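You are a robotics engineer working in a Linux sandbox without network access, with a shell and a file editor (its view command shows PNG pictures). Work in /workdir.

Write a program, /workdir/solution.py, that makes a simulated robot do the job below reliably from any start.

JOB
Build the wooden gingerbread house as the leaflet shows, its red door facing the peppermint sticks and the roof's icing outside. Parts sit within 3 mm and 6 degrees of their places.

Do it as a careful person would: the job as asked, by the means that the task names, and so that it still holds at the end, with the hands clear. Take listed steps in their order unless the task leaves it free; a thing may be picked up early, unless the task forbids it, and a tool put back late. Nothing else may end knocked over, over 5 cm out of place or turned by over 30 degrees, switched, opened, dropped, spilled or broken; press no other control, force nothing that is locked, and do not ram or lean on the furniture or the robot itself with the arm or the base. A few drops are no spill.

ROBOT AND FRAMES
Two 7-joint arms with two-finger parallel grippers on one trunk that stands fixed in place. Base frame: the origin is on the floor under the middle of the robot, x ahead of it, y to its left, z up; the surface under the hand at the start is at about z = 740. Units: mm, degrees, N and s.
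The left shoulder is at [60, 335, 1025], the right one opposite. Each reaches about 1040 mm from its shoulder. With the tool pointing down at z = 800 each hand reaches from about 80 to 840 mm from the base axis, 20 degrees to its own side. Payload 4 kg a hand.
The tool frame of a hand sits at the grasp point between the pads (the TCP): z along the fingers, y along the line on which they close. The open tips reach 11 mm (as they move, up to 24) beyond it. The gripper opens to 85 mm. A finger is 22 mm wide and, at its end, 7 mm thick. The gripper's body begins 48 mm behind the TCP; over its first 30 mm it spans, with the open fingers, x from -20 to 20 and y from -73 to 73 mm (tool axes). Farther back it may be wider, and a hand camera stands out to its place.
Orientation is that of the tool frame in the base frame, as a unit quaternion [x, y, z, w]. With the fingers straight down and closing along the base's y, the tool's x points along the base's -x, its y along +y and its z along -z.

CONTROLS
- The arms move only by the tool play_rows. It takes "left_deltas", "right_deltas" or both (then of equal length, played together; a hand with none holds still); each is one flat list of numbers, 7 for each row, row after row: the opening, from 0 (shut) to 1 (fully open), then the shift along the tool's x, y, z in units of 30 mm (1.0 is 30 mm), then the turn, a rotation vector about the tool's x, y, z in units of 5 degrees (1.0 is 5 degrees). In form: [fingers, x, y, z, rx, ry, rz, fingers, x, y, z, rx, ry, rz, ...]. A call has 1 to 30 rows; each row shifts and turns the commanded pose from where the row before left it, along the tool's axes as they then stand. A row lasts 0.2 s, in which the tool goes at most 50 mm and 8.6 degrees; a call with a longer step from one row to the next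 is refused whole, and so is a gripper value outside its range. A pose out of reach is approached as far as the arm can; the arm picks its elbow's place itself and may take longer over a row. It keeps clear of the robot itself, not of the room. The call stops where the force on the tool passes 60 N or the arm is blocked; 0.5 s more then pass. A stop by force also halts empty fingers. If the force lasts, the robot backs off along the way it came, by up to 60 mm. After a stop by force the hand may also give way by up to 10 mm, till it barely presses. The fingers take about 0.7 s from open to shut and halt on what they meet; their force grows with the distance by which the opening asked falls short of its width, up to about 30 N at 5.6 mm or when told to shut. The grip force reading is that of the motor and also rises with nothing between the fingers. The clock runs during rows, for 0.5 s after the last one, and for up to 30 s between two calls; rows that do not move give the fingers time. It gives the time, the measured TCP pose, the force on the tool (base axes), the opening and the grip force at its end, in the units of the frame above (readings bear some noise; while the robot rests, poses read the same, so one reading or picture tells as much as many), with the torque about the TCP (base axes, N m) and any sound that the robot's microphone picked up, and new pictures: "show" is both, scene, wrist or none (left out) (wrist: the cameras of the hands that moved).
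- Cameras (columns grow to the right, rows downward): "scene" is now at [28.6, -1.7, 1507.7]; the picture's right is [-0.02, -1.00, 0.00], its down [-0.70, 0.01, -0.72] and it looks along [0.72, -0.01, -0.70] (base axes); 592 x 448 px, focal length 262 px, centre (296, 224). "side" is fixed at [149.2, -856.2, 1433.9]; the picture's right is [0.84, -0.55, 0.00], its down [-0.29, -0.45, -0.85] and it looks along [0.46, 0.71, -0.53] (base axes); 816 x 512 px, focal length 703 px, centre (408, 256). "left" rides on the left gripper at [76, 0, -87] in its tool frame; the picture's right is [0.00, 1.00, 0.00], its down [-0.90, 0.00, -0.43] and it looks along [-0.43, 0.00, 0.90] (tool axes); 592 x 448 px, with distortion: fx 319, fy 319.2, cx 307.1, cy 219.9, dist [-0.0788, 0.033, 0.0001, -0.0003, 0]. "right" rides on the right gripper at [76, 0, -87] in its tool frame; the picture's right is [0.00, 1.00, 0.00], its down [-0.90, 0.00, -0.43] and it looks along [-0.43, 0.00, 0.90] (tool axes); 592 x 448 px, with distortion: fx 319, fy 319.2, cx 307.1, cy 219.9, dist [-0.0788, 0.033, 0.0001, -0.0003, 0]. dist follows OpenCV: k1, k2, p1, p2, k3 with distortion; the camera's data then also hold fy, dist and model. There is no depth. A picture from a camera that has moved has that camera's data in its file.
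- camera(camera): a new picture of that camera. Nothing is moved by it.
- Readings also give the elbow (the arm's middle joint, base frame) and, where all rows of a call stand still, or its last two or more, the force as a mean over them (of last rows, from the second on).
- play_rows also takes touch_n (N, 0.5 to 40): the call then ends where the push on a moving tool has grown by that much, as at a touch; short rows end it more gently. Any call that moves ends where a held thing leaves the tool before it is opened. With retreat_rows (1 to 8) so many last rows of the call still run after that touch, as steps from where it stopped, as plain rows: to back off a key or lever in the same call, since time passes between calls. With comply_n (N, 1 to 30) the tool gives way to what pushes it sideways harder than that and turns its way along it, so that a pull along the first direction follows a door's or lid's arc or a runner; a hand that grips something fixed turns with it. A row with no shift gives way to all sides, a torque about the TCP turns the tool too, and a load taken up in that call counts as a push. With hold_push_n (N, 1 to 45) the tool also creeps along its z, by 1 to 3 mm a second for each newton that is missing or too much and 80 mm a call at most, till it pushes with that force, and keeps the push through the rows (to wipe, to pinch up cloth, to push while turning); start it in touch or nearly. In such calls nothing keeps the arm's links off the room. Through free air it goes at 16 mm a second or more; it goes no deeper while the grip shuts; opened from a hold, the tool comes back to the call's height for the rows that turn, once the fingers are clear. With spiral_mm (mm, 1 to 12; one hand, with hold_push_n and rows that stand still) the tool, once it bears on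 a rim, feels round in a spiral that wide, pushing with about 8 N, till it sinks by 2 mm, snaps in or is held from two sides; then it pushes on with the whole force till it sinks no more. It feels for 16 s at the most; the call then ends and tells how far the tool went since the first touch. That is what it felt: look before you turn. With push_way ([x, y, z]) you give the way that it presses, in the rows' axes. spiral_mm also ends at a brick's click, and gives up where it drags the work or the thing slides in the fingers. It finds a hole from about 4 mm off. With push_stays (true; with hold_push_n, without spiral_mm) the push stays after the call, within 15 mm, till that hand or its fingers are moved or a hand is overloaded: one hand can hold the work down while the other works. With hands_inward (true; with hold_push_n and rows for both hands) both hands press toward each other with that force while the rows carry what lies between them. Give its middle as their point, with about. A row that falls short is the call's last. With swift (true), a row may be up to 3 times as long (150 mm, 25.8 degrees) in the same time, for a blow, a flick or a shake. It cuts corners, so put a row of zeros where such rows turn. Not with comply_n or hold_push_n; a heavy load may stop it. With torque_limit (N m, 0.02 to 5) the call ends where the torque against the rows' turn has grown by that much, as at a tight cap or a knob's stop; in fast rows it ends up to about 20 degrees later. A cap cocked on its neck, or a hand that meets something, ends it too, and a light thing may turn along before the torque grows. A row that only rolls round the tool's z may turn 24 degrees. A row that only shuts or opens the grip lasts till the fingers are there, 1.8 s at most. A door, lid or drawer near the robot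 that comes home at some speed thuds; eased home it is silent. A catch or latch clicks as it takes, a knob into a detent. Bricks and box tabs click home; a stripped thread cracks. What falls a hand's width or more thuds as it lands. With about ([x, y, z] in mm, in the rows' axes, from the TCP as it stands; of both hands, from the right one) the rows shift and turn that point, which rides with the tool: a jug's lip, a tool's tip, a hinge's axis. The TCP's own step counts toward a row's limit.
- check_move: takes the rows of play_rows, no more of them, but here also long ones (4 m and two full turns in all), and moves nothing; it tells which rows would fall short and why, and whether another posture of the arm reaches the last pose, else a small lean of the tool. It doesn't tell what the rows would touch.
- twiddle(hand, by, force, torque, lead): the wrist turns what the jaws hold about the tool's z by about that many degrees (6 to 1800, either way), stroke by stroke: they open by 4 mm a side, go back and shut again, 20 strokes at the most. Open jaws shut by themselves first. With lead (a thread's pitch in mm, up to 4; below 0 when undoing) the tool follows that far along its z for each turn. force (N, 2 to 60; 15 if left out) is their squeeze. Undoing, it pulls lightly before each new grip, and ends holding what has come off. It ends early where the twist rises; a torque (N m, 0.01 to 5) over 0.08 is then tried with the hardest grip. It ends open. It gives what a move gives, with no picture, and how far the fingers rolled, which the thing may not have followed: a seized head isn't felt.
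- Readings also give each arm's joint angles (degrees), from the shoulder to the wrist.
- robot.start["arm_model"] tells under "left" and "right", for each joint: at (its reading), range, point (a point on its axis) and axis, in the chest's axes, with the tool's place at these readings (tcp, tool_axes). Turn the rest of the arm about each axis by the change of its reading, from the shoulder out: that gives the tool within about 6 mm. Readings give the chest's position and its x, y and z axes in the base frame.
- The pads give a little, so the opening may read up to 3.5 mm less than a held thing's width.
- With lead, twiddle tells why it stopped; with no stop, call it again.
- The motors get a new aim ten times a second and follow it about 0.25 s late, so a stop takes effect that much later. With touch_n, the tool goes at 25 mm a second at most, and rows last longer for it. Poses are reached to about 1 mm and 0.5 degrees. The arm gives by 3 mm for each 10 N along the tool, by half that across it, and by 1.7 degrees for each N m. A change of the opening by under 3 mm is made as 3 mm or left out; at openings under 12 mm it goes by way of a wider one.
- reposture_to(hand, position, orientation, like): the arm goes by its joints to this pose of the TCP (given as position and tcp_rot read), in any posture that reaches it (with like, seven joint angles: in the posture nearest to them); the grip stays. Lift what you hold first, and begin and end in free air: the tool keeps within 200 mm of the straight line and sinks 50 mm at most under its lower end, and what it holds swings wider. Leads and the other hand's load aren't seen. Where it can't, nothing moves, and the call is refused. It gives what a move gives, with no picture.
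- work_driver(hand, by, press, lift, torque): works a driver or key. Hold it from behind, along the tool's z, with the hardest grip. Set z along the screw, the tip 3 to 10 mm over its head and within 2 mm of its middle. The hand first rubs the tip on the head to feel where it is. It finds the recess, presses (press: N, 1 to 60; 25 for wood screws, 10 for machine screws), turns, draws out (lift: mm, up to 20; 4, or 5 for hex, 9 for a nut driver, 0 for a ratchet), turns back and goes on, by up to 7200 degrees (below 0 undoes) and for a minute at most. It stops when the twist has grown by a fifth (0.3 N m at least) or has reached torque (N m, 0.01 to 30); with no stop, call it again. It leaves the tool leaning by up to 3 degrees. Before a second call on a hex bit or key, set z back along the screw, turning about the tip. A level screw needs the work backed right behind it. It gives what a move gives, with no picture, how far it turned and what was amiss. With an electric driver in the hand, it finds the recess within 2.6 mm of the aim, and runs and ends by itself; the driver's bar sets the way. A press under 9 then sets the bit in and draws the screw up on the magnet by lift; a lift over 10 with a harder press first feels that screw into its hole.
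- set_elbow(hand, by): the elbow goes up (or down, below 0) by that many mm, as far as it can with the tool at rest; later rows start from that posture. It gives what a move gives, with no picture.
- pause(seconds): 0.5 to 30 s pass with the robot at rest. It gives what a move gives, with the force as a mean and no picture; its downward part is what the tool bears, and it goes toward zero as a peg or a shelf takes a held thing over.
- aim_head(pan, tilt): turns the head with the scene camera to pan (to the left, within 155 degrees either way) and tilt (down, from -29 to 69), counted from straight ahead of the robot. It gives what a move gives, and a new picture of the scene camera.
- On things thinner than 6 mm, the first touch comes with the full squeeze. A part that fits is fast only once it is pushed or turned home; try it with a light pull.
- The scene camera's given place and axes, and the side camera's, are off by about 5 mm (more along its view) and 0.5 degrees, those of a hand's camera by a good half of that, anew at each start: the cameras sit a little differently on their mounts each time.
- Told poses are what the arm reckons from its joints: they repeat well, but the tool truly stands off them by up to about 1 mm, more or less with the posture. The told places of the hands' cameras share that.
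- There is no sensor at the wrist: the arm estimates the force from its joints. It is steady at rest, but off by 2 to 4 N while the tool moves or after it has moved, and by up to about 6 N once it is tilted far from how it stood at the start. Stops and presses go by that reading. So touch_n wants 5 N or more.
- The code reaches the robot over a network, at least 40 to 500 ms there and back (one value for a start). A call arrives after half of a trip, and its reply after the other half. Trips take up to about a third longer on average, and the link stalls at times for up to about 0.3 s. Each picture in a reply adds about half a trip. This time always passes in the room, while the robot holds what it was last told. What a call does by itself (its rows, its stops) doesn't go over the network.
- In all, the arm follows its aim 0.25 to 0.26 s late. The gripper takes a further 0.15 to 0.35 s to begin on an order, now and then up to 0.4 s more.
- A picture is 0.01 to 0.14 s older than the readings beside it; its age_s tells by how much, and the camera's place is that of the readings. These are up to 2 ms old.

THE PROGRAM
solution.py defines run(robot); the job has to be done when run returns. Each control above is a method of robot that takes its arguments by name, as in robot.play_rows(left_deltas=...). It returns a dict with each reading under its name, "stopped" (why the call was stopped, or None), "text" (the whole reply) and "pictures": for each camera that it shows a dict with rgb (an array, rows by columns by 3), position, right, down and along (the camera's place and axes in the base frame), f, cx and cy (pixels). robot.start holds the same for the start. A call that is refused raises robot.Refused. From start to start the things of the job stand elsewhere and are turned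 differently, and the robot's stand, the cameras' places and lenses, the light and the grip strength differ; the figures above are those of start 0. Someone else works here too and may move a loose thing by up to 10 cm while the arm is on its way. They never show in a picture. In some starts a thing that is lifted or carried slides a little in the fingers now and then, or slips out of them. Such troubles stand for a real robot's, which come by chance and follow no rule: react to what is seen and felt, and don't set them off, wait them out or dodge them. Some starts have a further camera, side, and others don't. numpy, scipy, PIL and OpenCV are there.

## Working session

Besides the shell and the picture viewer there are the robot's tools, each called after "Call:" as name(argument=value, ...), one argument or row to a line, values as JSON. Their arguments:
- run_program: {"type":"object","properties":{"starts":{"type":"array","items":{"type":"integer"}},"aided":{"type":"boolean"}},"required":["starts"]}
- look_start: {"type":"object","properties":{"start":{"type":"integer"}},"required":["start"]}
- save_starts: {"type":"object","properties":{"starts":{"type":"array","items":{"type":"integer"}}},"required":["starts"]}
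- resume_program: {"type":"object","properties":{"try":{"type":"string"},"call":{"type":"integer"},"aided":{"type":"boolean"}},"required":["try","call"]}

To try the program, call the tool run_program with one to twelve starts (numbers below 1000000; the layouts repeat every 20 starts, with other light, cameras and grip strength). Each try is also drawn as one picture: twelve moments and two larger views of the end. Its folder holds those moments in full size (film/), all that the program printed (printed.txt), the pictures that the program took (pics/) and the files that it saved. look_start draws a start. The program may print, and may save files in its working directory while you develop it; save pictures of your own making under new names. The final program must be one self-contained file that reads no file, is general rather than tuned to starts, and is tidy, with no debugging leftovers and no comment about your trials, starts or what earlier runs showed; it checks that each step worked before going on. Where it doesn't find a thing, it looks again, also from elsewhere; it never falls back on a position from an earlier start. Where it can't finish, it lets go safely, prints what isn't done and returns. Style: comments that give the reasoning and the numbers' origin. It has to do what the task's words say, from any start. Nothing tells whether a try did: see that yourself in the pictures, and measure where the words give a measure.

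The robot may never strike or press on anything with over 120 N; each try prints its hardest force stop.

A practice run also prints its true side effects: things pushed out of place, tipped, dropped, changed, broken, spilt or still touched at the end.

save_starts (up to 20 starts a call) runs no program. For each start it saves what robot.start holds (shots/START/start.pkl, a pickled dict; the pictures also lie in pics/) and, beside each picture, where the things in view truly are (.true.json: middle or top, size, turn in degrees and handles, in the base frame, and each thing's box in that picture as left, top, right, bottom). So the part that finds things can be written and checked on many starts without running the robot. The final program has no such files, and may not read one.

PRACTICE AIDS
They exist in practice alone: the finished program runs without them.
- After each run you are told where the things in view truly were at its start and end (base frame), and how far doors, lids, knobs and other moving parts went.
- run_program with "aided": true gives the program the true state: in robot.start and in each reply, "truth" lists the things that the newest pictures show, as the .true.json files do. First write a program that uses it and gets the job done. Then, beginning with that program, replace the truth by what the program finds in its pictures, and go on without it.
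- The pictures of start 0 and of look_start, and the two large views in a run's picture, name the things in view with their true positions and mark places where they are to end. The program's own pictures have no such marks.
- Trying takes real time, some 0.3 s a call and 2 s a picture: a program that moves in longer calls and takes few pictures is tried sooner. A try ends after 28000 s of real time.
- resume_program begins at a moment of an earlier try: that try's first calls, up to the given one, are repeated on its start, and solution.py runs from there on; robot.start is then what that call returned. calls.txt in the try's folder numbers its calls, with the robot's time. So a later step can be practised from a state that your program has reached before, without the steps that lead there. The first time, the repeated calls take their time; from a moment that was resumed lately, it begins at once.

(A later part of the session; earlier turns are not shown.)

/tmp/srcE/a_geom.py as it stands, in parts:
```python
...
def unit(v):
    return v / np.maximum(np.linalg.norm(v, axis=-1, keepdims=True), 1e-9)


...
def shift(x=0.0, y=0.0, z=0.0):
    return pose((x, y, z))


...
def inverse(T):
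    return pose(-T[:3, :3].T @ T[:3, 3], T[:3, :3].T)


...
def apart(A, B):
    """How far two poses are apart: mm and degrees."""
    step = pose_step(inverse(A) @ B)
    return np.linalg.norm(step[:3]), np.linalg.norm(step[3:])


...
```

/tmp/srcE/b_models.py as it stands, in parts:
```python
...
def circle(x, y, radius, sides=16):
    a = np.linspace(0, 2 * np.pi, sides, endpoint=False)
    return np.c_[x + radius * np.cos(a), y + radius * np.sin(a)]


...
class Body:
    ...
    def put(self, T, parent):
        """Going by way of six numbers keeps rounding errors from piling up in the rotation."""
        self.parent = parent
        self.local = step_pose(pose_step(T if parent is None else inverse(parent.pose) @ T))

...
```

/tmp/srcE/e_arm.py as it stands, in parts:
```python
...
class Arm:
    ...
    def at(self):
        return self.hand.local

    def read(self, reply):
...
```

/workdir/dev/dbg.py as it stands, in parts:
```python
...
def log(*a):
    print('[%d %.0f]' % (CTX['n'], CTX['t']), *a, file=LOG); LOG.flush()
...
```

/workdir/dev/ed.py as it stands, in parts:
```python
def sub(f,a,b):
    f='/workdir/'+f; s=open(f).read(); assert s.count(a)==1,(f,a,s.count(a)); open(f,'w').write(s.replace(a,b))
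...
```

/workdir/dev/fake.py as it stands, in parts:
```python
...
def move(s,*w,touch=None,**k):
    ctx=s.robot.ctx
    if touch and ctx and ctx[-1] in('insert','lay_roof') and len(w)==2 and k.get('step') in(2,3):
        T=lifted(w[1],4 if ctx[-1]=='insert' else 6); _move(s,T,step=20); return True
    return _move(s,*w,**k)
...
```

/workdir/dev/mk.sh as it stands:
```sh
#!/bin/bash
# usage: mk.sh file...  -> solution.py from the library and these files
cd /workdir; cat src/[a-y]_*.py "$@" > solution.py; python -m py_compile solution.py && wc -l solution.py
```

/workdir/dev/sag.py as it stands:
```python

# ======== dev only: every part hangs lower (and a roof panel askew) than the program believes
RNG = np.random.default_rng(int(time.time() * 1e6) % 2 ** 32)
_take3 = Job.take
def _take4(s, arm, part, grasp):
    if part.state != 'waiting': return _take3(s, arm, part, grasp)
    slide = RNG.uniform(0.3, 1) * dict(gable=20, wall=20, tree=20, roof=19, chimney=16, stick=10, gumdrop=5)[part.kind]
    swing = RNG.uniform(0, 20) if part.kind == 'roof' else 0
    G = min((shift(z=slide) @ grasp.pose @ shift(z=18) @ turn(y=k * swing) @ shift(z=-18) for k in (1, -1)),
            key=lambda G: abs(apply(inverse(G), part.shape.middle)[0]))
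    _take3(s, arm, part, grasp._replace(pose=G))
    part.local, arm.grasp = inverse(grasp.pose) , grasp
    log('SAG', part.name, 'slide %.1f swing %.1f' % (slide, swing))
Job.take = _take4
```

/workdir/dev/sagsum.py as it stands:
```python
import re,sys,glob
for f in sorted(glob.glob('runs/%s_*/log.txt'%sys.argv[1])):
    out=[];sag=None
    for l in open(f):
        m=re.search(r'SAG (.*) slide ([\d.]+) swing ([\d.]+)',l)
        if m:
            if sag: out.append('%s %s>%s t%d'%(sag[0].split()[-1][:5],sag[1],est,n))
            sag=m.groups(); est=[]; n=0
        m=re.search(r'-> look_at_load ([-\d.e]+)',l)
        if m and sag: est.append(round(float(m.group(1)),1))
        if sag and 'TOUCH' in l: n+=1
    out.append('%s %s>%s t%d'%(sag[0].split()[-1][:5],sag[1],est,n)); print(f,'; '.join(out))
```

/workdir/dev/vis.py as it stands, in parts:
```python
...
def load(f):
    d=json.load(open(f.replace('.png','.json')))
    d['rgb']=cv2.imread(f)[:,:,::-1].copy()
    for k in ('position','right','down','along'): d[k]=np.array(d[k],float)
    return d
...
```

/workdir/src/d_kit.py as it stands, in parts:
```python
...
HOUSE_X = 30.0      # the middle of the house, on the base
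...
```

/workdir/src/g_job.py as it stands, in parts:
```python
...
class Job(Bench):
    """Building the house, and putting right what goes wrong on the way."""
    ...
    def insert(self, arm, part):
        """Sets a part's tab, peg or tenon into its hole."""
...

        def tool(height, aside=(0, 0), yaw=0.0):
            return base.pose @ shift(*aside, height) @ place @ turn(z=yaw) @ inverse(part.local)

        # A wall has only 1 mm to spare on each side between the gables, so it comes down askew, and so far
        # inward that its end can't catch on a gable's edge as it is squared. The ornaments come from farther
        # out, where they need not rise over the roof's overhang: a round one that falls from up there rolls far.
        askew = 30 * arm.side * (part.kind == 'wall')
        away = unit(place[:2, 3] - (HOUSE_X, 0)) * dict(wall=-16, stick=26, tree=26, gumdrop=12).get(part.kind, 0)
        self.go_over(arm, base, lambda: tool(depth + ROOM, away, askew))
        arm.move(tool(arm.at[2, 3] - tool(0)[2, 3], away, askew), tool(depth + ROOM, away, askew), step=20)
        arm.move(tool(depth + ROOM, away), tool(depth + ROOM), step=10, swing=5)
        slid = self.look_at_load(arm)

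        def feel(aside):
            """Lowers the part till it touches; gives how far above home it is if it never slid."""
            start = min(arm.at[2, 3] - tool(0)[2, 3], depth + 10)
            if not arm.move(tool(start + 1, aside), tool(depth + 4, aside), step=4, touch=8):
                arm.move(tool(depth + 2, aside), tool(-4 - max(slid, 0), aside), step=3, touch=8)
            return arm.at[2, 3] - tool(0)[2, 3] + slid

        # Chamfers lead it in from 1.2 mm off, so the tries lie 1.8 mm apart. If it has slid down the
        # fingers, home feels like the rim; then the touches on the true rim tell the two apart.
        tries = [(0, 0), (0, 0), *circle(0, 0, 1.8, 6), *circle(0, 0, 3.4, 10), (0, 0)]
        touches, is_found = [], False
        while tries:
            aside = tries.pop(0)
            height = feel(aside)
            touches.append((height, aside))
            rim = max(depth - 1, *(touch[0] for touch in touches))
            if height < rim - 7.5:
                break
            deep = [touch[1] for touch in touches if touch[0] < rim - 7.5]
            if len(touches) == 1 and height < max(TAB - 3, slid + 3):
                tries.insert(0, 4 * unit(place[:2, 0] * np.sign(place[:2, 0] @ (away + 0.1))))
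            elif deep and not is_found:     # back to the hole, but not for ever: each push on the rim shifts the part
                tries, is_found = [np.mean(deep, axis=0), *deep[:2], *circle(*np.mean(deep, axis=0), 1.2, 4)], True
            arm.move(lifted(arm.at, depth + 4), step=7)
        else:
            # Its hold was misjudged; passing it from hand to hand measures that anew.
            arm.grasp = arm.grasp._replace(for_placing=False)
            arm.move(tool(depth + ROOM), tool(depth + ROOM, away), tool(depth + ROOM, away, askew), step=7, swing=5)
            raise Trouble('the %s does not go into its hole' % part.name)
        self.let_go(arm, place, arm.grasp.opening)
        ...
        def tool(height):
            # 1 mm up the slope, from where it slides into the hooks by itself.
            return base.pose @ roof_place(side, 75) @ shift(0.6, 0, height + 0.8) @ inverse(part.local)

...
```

```bash
cd /workdir; cat > /tmp/e.py <<'EOF'
exec(open('/workdir/dev/ed.py').read())
sub(G, """        away = unit(place[:2, 3] - (HOUSE_X, 0)) * dict(wall=-16, stick=26, tree=26, gumdrop=12).get(part.kind, 0)
""", """        outward = unit(place[:2, 3] - (HOUSE_X, 0))
        away = outward * dict(wall=-16, stick=26, tree=26, gumdrop=12).get(part.kind, 0)
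""")
sub(G, """            start = min(arm.at[2, 3] - tool(0)[2, 3], depth + 10)
            if not arm.move(tool(start + 1, aside), tool(depth + 4, aside), step=4, touch=8):
""", """            if not arm.move(tool(arm.at[2, 3] - tool(0)[2, 3], aside), tool(depth + 4, aside), step=4, touch=8):
""")
sub(G, """If it has slid down the
        # fingers, home feels like the rim; then the touches on the true rim tell the two apart.
        tries = [(0, 0), (0, 0), *circle(0, 0, 1.8, 6), *circle(0, 0, 3.4, 10), (0, 0)]
""", """If it has slid down the fingers,
        # home feels like the rim; a touch beside the hole, with its whole foot so that it doesn't tilt, tells which.
        beside = (4, 0) if part.kind == 'chimney' else outward * dict(gable=7, wall=-7).get(part.kind, 12)
        tries = [(0, 0), (0, 0), beside, (0, 0), *circle(0, 0, 1.8, 6), *circle(0, 0, 3.4, 10), (0, 0)]
""")
sub(G, """                tries.insert(0, 4 * unit(place[:2, 0] * np.sign(place[:2, 0] @ (away + 0.1))))
""", """                tries.pop(0)                # it is likely home, so the second try is spared
""")
EOF
python /tmp/e.py; awk 'length>120' src/*.py; grep -n -A48 "def insert" src/g_job.py | sed -n 8,52p
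cat > dev/sag2.py <<'EOF'

# ======== dev only: as sag.py, but the look doesn't notice (as with a slide after the look)
RNG = np.random.default_rng(int(time.time() * 1e6) % 2 ** 32)
_take3 = Job.take
def _take4(s, arm, part, grasp):
    part.blind = False
    if part.state != 'waiting' or part.kind == 'roof': return _take3(s, arm, part, grasp)
    slide = RNG.uniform(0.35, 1) * dict(gable=16, wall=16, tree=16, chimney=14, stick=12, gumdrop=6)[part.kind]
    _take3(s, arm, part, grasp._replace(pose=shift(z=slide) @ grasp.pose))
    part.local, arm.grasp, part.blind = inverse(grasp.pose), grasp, True
    log('SAG', part.name, 'slide %.1f swing %.1f' % (slide, 0))
Job.take = _take4
_lal = Job.look_at_load
def _lal2(s, arm):
    part, held = arm.load, arm.load.pose
    r = _lal(s, arm)
    if not getattr(part, 'blind', False): return r
    part.put(held, arm.hand); part.blind = False
    return 0.0
Job.look_at_load = _lal2
EOF
dev/mk.sh dev/rec.py dev/dbg.py dev/sag2.py
```

```text
336-
337-        # A wall has only 1 mm to spare on each side between the gables, so it comes down askew, and so far
338-        # inward that its end can't catch on a gable's edge as it is squared. The ornaments come from farther
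339-        # out, where they need not rise over the roof's overhang: a round one that falls from up there rolls far.
340-        askew = 30 * arm.side * (part.kind == 'wall')
341-        outward = unit(place[:2, 3] - (HOUSE_X, 0))
342-        away = outward * dict(wall=-16, stick=26, tree=26, gumdrop=12).get(part.kind, 0)
343-        self.go_over(arm, base, lambda: tool(depth + ROOM, away, askew))
344-        arm.move(tool(arm.at[2, 3] - tool(0)[2, 3], away, askew), tool(depth + ROOM, away, askew), step=20)
345-        arm.move(tool(depth + ROOM, away), tool(depth + ROOM), step=10, swing=5)
346-        slid = self.look_at_load(arm)
347-
348-        def feel(aside):
349-            """Lowers the part till it touches; gives how far above home it is if it never slid."""
350-            if not arm.move(tool(arm.at[2, 3] - tool(0)[2, 3], aside), tool(depth + 4, aside), step=4, touch=8):
351-                arm.move(tool(depth + 2, aside), tool(-4 - max(slid, 0), aside), step=3, touch=8)
352-            return arm.at[2, 3] - tool(0)[2, 3] + slid
353-
354-        # Chamfers lead it in from 1.2 mm off, so the tries lie 1.8 mm apart. If it has slid down the fingers,
355-        # home feels like the rim; a touch beside the hole, with its whole foot so that it doesn't tilt, tells which.
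356-        beside = (4, 0) if part.kind == 'chimney' else outward * dict(gable=7, wall=-7).get(part.kind, 12)
357-        tries = [(0, 0), (0, 0), beside, (0, 0), *circle(0, 0, 1.8, 6), *circle(0, 0, 3.4, 10), (0, 0)]
358-        touches, is_found = [], False
359-        while tries:
360-            aside = tries.pop(0)
361-            height = feel(aside)
362-            touches.append((height, aside))
363-            rim = max(depth - 1, *(touch[0] for touch in touches))
364-            if height < rim - 7.5:
365-                break
366-            deep = [touch[1] for touch in touches if touch[0] < rim - 7.5]
367-            if len(touches) == 1 and height < max(TAB - 3, slid + 3):
368-                tries.pop(0)                # it is likely home, so the second try is spared
369-            elif deep and not is_found:     # back to the hole, but not for ever: each push on the rim shifts the part
370-                tries, is_found = [np.mean(deep, axis=0), *deep[:2], *circle(*np.mean(deep, axis=0), 1.2, 4)], True
371-            arm.move(lifted(arm.at, depth + 4), step=7)
372-        else:
373-            # Its hold was misjudged; passing it from hand to hand measures that anew.
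374-            arm.grasp = arm.grasp._replace(for_placing=False)
375-            arm.move(tool(depth + ROOM), tool(depth + ROOM, away), tool(depth + ROOM, away, askew), step=7, swing=5)
376-            raise Trouble('the %s does not go into its hole' % part.name)
377-        self.let_go(arm, place, arm.grasp.opening)
2302 solution.py
```

Call:
run_program(
  starts=[220,195,206,184],
  aided=true,
)

```text
start 220: the program ran to its end; ended at 992 s after 666 calls; force stops 0; side effects: none; picture: runs/064_start220/film.png
truly, at the start (base frame, mm): door gable middle [562.0, 250.0, 825.0], turned -90.0 degrees; window gable middle [614.0, 250.0, 825.0], turned -90.0 degrees; side wall panel middle [514.0, 250.0, 799.0], turned -90.0 degrees; side wall panel middle [464.0, 250.0, 799.0], turned -90.0 degrees; roof panel middle [617.0, -250.0, 801.0], turned -90.0 degrees; roof panel middle [567.0, -250.0, 801.0], turned -90.0 degrees; chimney middle [504.0, -250.0, 792.0], turned -90.0 degrees; fir tree middle [409.0, 290.0, 802.0], turned -90.0 degrees; fir tree middle [409.0, 210.0, 802.0], turned -90.0 degrees; peppermint stick middle [464.0, -195.0, 790.0], turned -90.0 degrees; peppermint stick middle [464.0, -305.0, 790.0], turned -90.0 degrees; red gumdrop middle [409.0, -305.0, 777.0], turned -90.0 degrees; yellow gumdrop middle [409.0, -195.0, 777.0], turned -90.0 degrees; green gumdrop middle [409.0, -250.0, 777.0], turned -90.0 degrees; slotted block middle [509.0, -250.0, 763.0], turned -90.0 degrees; snow base middle [499.0, 0.0, 764.0], turned -90.0 degrees
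truly, at the end (base frame, mm): door gable middle [482.0, 0.0, 827.0], turned -90.0 degrees; window gable middle [574.0, 0.0, 827.0], turned -90.0 degrees; side wall panel middle [529.0, -50.0, 801.0], turned -180.0 degrees; side wall panel middle [529.0, 50.0, 801.0], turned -180.0 degrees; roof panel middle [529.0, 33.0, 865.0], turned -180.0 degrees; roof panel middle [528.0, -33.0, 865.0], turned 0.0 degrees; chimney middle [529.0, 0.0, 902.0], turned -90.0 degrees; fir tree middle [477.0, -98.0, 804.0], turned -90.0 degrees; fir tree middle [477.0, 98.0, 804.0], turned 90.0 degrees; peppermint stick middle [452.0, 32.0, 792.0], turned 0.0 degrees; peppermint stick middle [452.0, -32.0, 792.0], turned 0.0 degrees; red gumdrop middle [424.0, 80.0, 779.0], turned -29.0 degrees; yellow gumdrop middle [419.0, 0.0, 779.0], turned 0.0 degrees; green gumdrop middle [423.0, -80.0, 779.0], turned 15.0 degrees; slotted block middle [509.0, 250.0, 763.0], turned -90.0 degrees; slotted block middle [510.0, -250.0, 763.0], turned -90.0 degrees
the left tree does not go into its hole; trying again
the left tree has moved in the fingers; trying again
the left tree is not seen in the fingers; trying again
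The house is built.
time 992 calls 666

start 195: the program ran to its end; ended at 1731 s after 903 calls; force stops 0; side effects: none; picture: runs/064_start195/film.png
truly, at the start (base frame, mm): door gable middle [562.0, 350.0, 825.0], turned -90.0 degrees; window gable middle [614.0, 350.0, 825.0], turned -90.0 degrees; side wall panel middle [514.0, 350.0, 799.0], turned -90.0 degrees; side wall panel middle [464.0, 350.0, 799.0], turned -90.0 degrees; roof panel middle [617.0, -150.0, 801.0], turned -90.0 degrees; roof panel middle [567.0, -150.0, 801.0], turned -90.0 degrees; chimney middle [504.0, -150.0, 792.0], turned -90.0 degrees; fir tree middle [409.0, 390.0, 802.0], turned -90.0 degrees; fir tree middle [409.0, 310.0, 802.0], turned -90.0 degrees; peppermint stick middle [464.0, -95.0, 790.0], turned -90.0 degrees; peppermint stick middle [464.0, -205.0, 790.0], turned -90.0 degrees; red gumdrop middle [409.0, -205.0, 777.0], turned -90.0 degrees; yellow gumdrop middle [409.0, -95.0, 777.0], turned -90.0 degrees; green gumdrop middle [409.0, -150.0, 777.0], turned -90.0 degrees; slotted block middle [509.0, 350.0, 763.0], turned -90.0 degrees; slotted block middle [509.0, -150.0, 763.0], turned -90.0 degrees
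truly, at the end (base frame, mm): door gable middle [481.0, 100.0, 827.0], turned -90.0 degrees; window gable middle [573.0, 101.0, 827.0], turned -90.0 degrees; side wall panel middle [528.0, 51.0, 801.0], turned -180.0 degrees; side wall panel middle [527.0, 150.0, 801.0], turned -180.0 degrees; roof panel middle [528.0, 133.0, 865.0], turned -180.0 degrees; roof panel middle [529.0, 67.0, 865.0], turned 0.0 degrees; chimney middle [528.0, 100.0, 902.0], turned -90.0 degrees; fir tree middle [476.0, 2.0, 804.0], turned -90.0 degrees; fir tree middle [475.0, 198.0, 804.0], turned -90.0 degrees; peppermint stick middle [450.0, 132.0, 792.0], turned 156.0 degrees; peppermint stick middle [450.0, 68.0, 792.0], turned 1.0 degrees; red gumdrop middle [421.0, 180.0, 779.0], turned -30.0 degrees; yellow gumdrop middle [418.0, 100.0, 779.0], turned 1.0 degrees; green gumdrop middle [422.0, 20.0, 779.0], turned 16.0 degrees; slotted block middle [509.0, 350.0, 763.0], turned -90.0 degrees; slotted block middle [509.0, -150.0, 763.0], turned -90.0 degrees
the left stick does not go into its hole; trying again
the left stick has moved in the fingers; trying again
the left stick does not sit in its place; trying again
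the left stick has moved in the fingers; trying again
The house is built.
time 1730 calls 903

start 206: the program ran to its end; ended at 918 s after 659 calls; force stops 0; side effects: none; picture: runs/064_start206/film.png
truly, at the start (base frame, mm): door gable middle [512.0, 300.0, 825.0], turned -90.0 degrees; window gable middle [564.0, 300.0, 825.0], turned -90.0 degrees; side wall panel middle [464.0, 300.0, 799.0], turned -90.0 degrees; side wall panel middle [414.0, 300.0, 799.0], turned -90.0 degrees; roof panel middle [567.0, -200.0, 801.0], turned -90.0 degrees; roof panel middle [517.0, -200.0, 801.0], turned -90.0 degrees; chimney middle [454.0, -200.0, 792.0], turned -90.0 degrees; fir tree middle [359.0, 340.0, 802.0], turned -90.0 degrees; fir tree middle [359.0, 260.0, 802.0], turned -90.0 degrees; peppermint stick middle [414.0, -145.0, 790.0], turned -90.0 degrees; peppermint stick middle [414.0, -255.0, 790.0], turned -90.0 degrees; red gumdrop middle [359.0, -255.0, 777.0], turned -90.0 degrees; yellow gumdrop middle [359.0, -145.0, 777.0], turned -90.0 degrees; green gumdrop middle [359.0, -200.0, 777.0], turned -90.0 degrees; slotted block middle [459.0, 300.0, 763.0], turned -90.0 degrees; slotted block middle [459.0, -200.0, 763.0], turned -90.0 degrees
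truly, at the end (base frame, mm): door gable middle [433.0, 50.0, 827.0], turned -90.0 degrees; window gable middle [525.0, 50.0, 827.0], turned -90.0 degrees; side wall panel middle [479.0, 0.0, 801.0], turned 180.0 degrees; side wall panel middle [479.0, 100.0, 801.0], turned 180.0 degrees; roof panel middle [480.0, 83.0, 865.0], turned 180.0 degrees; roof panel middle [479.0, 17.0, 865.0], turned 0.0 degrees; chimney middle [480.0, 50.0, 902.0], turned -90.0 degrees; fir tree middle [427.0, -48.0, 804.0], turned -90.0 degrees; fir tree middle [427.0, 148.0, 804.0], turned -90.0 degrees; peppermint stick middle [402.0, 81.0, 792.0], turned -1.0 degrees; peppermint stick middle [402.0, 18.0, 792.0], turned -66.0 degrees; red gumdrop middle [373.0, 130.0, 779.0], turned -30.0 degrees; yellow gumdrop middle [369.0, 50.0, 779.0], turned 0.0 degrees; green gumdrop middle [373.0, -30.0, 779.0], turned 15.0 degrees; slotted block middle [459.0, -200.0, 763.0], turned -90.0 degrees; slotted block middle [459.0, 300.0, 763.0], turned -90.0 degrees
the right stick slipped out of the fingers; trying again
The house is built.
time 918 calls 659

start 184: the program ran to its end; ended at 764 s after 483 calls; force stops 0; side effects: none; picture: runs/064_start184/film.png
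truly, at the start (base frame, mm): door gable middle [462.0, 250.0, 825.0], turned -90.0 degrees; window gable middle [514.0, 250.0, 825.0], turned -90.0 degrees; side wall panel middle [414.0, 250.0, 799.0], turned -90.0 degrees; side wall panel middle [364.0, 250.0, 799.0], turned -90.0 degrees; roof panel middle [517.0, -250.0, 801.0], turned -90.0 degrees; roof panel middle [467.0, -250.0, 801.0], turned -90.0 degrees; chimney middle [404.0, -250.0, 792.0], turned -90.0 degrees; fir tree middle [309.0, 290.0, 802.0], turned -90.0 degrees; fir tree middle [309.0, 210.0, 802.0], turned -90.0 degrees; peppermint stick middle [364.0, -195.0, 790.0], turned -90.0 degrees; peppermint stick middle [364.0, -305.0, 790.0], turned -90.0 degrees; red gumdrop middle [309.0, -305.0, 777.0], turned -90.0 degrees; yellow gumdrop middle [309.0, -195.0, 777.0], turned -90.0 degrees; green gumdrop middle [309.0, -250.0, 777.0], turned -90.0 degrees; slotted block middle [409.0, -250.0, 763.0], turned -90.0 degrees; slotted block middle [409.0, 250.0, 763.0], turned -90.0 degrees
truly, at the end (base frame, mm): door gable middle [382.0, 0.0, 827.0], turned -90.0 degrees; window gable middle [474.0, 0.0, 827.0], turned -90.0 degrees; side wall panel middle [429.0, -50.0, 801.0], turned -180.0 degrees; side wall panel middle [429.0, 50.0, 801.0], turned -180.0 degrees; roof panel middle [431.0, 33.0, 865.0], turned 180.0 degrees; roof panel middle [429.0, -33.0, 865.0], turned 0.0 degrees; chimney middle [430.0, 0.0, 902.0], turned -90.0 degrees; fir tree middle [377.0, -98.0, 804.0], turned -90.0 degrees; fir tree middle [377.0, 99.0, 804.0], turned -90.0 degrees; peppermint stick middle [352.0, 32.0, 792.0], turned 0.0 degrees; peppermint stick middle [352.0, -32.0, 792.0], turned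 0.0 degrees; red gumdrop middle [323.0, 80.0, 779.0], turned -30.0 degrees; yellow gumdrop middle [319.0, 0.0, 779.0], turned 0.0 degrees; green gumdrop middle [323.0, -80.0, 779.0], turned 15.0 degrees; slotted block middle [409.0, -250.0, 763.0], turned -90.0 degrees; slotted block middle [409.0, 250.0, 763.0], turned -90.0 degrees
The house is built.
time 764 calls 483
```

```bash
cd /workdir; cp keep/solution_062.py solution.py; python dev/sagsum.py 064
```

```text
runs/064_start184/log.txt gable 14.4>[15.7] t4; gable 12.0>[17.3] t4; wall 6.3>[7.2] t3; wall 10.3>[10.2, 0.0, 0.1] t6; chimn 6.1>[6.4] t1; stick 4.2>[4.9] t3; stick 11.5>[12.1] t4; tree 9.3>[8.4] t3; tree 6.4>[5.9] t3; gumdr 2.7>[0.0] t1; gumdr 3.4>[2.5] t1; gumdr 5.0>[4.0] t3
runs/064_start195/log.txt gable 10.6>[11.7] t4; gable 10.1>[10.5] t4; wall 11.1>[11.1] t4; wall 13.3>[13.9, 0.4, 0.6] t6; chimn 8.5>[0.0] t1; stick 9.2>[9.9, 0.1, -0.1] t9; stick 9.0>[8.7] t3; tree 7.6>[8.0] t3; tree 13.8>[8.4] t4; gumdr 2.2>[0.8] t1; gumdr 3.8>[0.0] t4; gumdr 5.1>[3.8, 0.0, -0.0] t5
runs/064_start206/log.txt gable 12.8>[20.9] t4; gable 14.6>[15.7] t4; wall 16.0>[15.6] t4; wall 15.1>[15.1, 0.6, 0.7] t6; chimn 12.4>[12.9] t1; stick 10.4>[10.6] t4; stick 6.1>[0.0] t1; tree 12.7>[12.1] t7; tree 9.8>[10.9] t4; gumdr 3.5>[3.2] t3; gumdr 2.5>[0.0] t1; gumdr 3.3>[3.6] t3
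runs/064_start220/log.txt gable 11.0>[11.6] t4; gable 13.2>[14.0] t4; wall 11.7>[11.8] t4; wall 5.9>[6.9, 1.2, -0.0] t5; chimn 11.4>[12.6] t1; stick 6.3>[6.4] t3; stick 6.9>[6.9] t3; tree 14.4>[13.2, 3.6] t24; tree 9.6>[9.4] t4; gumdr 4.6>[4.8] t3; gumdr 5.2>[4.2] t3; gumdr 3.1>[1.5] t1
```

```bash
cd /workdir; cmp solution.py keep/solution_062.py && echo plain062; show(){ n=$(grep -n "SAG $2" runs/064_start$1/log.txt | cut -d: -f1); sed -n "$n,+$3p" runs/064_start$1/log.txt | grep -E "SAG|TOUCH|TROUBLE|snow base|-> look|best" | sed 's/ q \[.*//' | cut -c1-150; }; echo 220; show 220 "left tree" 95; echo 195; show 195 "left stick" 60; echo 206; show 206 "right stick" 25
```

```text
plain062
220
[361 530] SAG left tree slide 14.4 swing 0.0
[366 534]    fit snow base match 1.00 n 203 [ 0.38  0.56  0.25  0.   -0.    0.06] truth-model [-1.42  1.04 -0.23] yaw -90.0 tilt 0
[370 538]    fit snow base match 1.00 n 188 [-0.09 -0.1  -0.21  0.   -0.   -0.07] truth-model [-1.33  1.14 -0.02] yaw -90.0 tilt 0
[370 538]   -> look_at_load 13.183055050518533
[371 540]    move left 8 TOUCH at [480.11  96.43 864.26] err [ 0.14 -0.93 17.26] 0.45 w 6.0
[373 544]    move left 8 TOUCH at [480.73  97.82 864.26] err [ 0.75  0.46 17.26] 0.55 w 6.0
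[375 548]    move left 8 TOUCH at [474.94 108.28 864.06] err [ 0.51  0.28 17.06] 0.20 w 6.0
[377 552]    move left 8 TOUCH at [479.42  96.93 863.96] err [-0.56 -0.42 16.96] 0.31 w 6.0
[379 556]    move left 8 TOUCH at [482.12  96.9  863.56] err [ 0.34 -0.44 16.55] 0.44 w 6.0
[381 559]    move left 8 TOUCH at [481.04  99.12 863.66] err [ 0.15  0.21 16.66] 0.60 w 6.0
[383 562]    move left 8 TOUCH at [478.45  99.74 863.66] err [-0.64  0.82 16.66] 0.31 w 6.0
[385 566]    move left 8 TOUCH at [478.32  97.45 863.76] err [ 0.15  0.08 16.76] 0.43 w 6.0
[387 570]    move left 8 TOUCH at [479.31  95.84 863.36] err [ 0.24  0.03 16.36] 0.30 w 6.0
[389 573]    move left 8 TOUCH at [481.11  95.82 863.46] err [ 0.24  0.03 16.46] 0.38 w 6.0
[391 577]    move left 8 TOUCH at [483.22  97.19 862.86] err [-0.15 -0.14 15.85] 0.21 w 6.0
[393 580]    move left 8 TOUCH at [482.74  99.4  862.76] err [ 0.    0.07 15.75] 0.21 w 6.0
[395 584]    move left 8 TOUCH at [481.06 100.92 862.86] err [ 0.01  0.34 15.86] 0.38 w 6.0
[397 587]    move left 8 TOUCH at [478.86 101.24 862.06] err [-0.09  0.64 15.06] 0.45 w 6.0
[399 591]    move left 8 TOUCH at [477.34  98.86 861.86] err [ 0.1  -0.52 14.86] 0.38 w 6.0
[401 594]    move left 8 TOUCH at [476.03  97.97 861.86] err [-0.55  0.59 14.86] 0.27 w 6.0
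[403 598]    move left 8 TOUCH at [477.    94.96 861.46] err [-0.21 -0.42 14.46] 0.34 w 6.0
[405 601]    move left 8 TOUCH at [478.48  93.64 861.36] err [-0.42 -0.49 14.36] 0.32 w 6.0
[407 605]    move left 8 TOUCH at [480.48  93.92 860.96] err [-0.51 -0.19 13.96] 0.41 w 6.0
[409 608]    move left 8 TOUCH at [481.3   95.51 860.86] err [-1.41  0.18 13.85] 0.49 w 6.0
[411 612]    move left 8 TOUCH at [479.42  96.93 860.56] err [-0.56 -0.42 13.56] 0.37 w 6.0
[413 615] TROUBLE in insert the left tree does not go into its hole
[428 636]    best left tree match 0.16 n 185 at [450.87   0.99 962.96] tilt 65 truth-model [  6.13  -9.99 -17.96] yaw -104.0 tilt 40
[428 636]    best left tree match 0.76 n 120 at [458.53 -10.27 943.65] tilt 41 truth-model [-1.53  1.27  1.35] yaw -104.0 tilt 40
[428 636]    best left tree match 0.72 n 182 at [458.35 -10.26 943.61] tilt 41 truth-model [-1.35  1.26  1.39] yaw -104.0 tilt 40
[429 641] TROUBLE in hand_over the left tree has moved in the fingers
[442 666]    best left tree match 0.74 n 177 at [598.5  131.2  905.22] tilt 69 truth-model [ 0.5  -1.2  -0.22] yaw 119.0 tilt 72
195
[287 535] SAG left stick slide 9.2 swing 0.0
[292 543]    fit snow base match 1.00 n 483 [-0.49 -0.01 -0.89  0.   -0.   -0.04] truth-model [ 0.03 -1.65 -0.33] yaw -90.0 tilt 0
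[296 548]    fit snow base match 1.00 n 483 [ 0.01 -0.02  0.03  0.   -0.    0.01] truth-model [ 0.02 -1.63 -0.36] yaw -90.0 tilt 0
[296 548]   -> look_at_load 9.852890816016952
[298 554]    move right 8 TOUCH at [446.36 133.71 831.31] err [ 0.72  0.26 12.91] 0.38 w 12.1
[300 558]    move right 8 TOUCH at [434.86 138.21 843.41] err [0.29 0.15 5.  ] 0.52 w 12.1
[302 563]    move right 8 TOUCH at [444.76 133.61 842.71] err [-0.88  0.18  4.31] 0.46 w 12.1
[305 569]    move right 8 TOUCH at [448.26 134.11 838.21] err [ 2.62  0.66 19.81] 0.68 w 12.1
[308 575]    move right 8 TOUCH at [448.06 132.81 838.01] err [ 1.22 -0.64 19.61] 0.50 w 12.1
[311 581]    move right 8 TOUCH at [446.46 134.61 838.51] err [ 0.82 -0.04 20.11] 0.32 w 12.1
[314 586]    move right 8 TOUCH at [444.56 133.21 837.61] err [ 0.12 -0.25 19.21] 0.27 w 12.1
[317 592]    move right 8 TOUCH at [446.96 132.11 836.71] err [ 1.32 -0.14 18.31] 0.66 w 12.1
[319 596] TROUBLE in insert the left stick does not go into its hole
[332 622]    best left stick match 0.20 n 224 at [600.94 102.49 965.21] tilt 68 truth-model [0.06 2.51 2.79] yaw 75.0 tilt 94
[332 622]    best left stick match 0.70 n 249 at [603.38 110.13 969.18] tilt 94 truth-model [-2.38 -5.13 -1.18] yaw 75.0 tilt 94
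[332 622]    best left stick match 0.69 n 236 at [603.35 110.3  969.23] tilt 94 truth-model [-2.35 -5.3  -1.23] yaw 75.0 tilt 94
[333 629] TROUBLE in hand_over the left stick has moved in the fingers
[344 649]    best left stick match 0.76 n 278 at [599.45 230.86 883.71] tilt 78 truth-model [-0.45 -5.86  0.29] yaw -116.0 tilt 78
206
[356 497] SAG right stick slide 6.1 swing 0.0
[359 502] TROUBLE in insert the right stick slipped out of the fingers
[371 515]    fit snow base match 1.00 n 311 [-0.18 -0.12  0.61 -0.   -0.   -0.02] truth-model [ 0.   -0.19 -1.56] yaw -90.0 tilt 0
[371 515]    best right stick match 0.85 n 155 at [382.06  37.27 777.28] tilt 97 truth-model [-0.06 -3.27  2.72] yaw -9.0 tilt 90
[371 515]    best right stick match 0.80 n 171 at [382.1   32.87 777.85] tilt 86 truth-model [-0.1   1.13  2.15] yaw -9.0 tilt 90
[384 544]    best right stick match 0.82 n 300 at [382.    34.18 779.79] tilt 90 truth-model [-0.   -0.18  0.21] yaw -9.0 tilt 90
[384 544]    best right stick match 0.81 n 307 at [381.94  33.33 779.85] tilt 90 truth-model [0.06 0.67 0.15] yaw -9.0 tilt 90
[384 544]    best right stick match 0.80 n 315 at [382.11  33.78 779.84] tilt 90 truth-model [-0.11  0.22  0.16] yaw -9.0 tilt 90
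[384 544]   -> look_closely True
[396 566]    fit snow base match 0.99 n 190 [ 0.34 -0.14 -0.3   0.    0.    0.01] truth-model [-0.33 -0.05 -1.27] yaw -90.0 tilt 0
```

```bash
cd /workdir; dev/mk.sh; awk 'length>120' solution.py; grep -n -i -E "open\(|pickle|truth|debug|trial|start [0-9]|dev only" solution.py; diff keep/solution_062.py solution.py | grep -c '^[<>]'; cp solution.py keep/solution_065.py; rm -rf keep/src_065; cp -r src keep/src_065
```

```text
2145 solution.py
15
```

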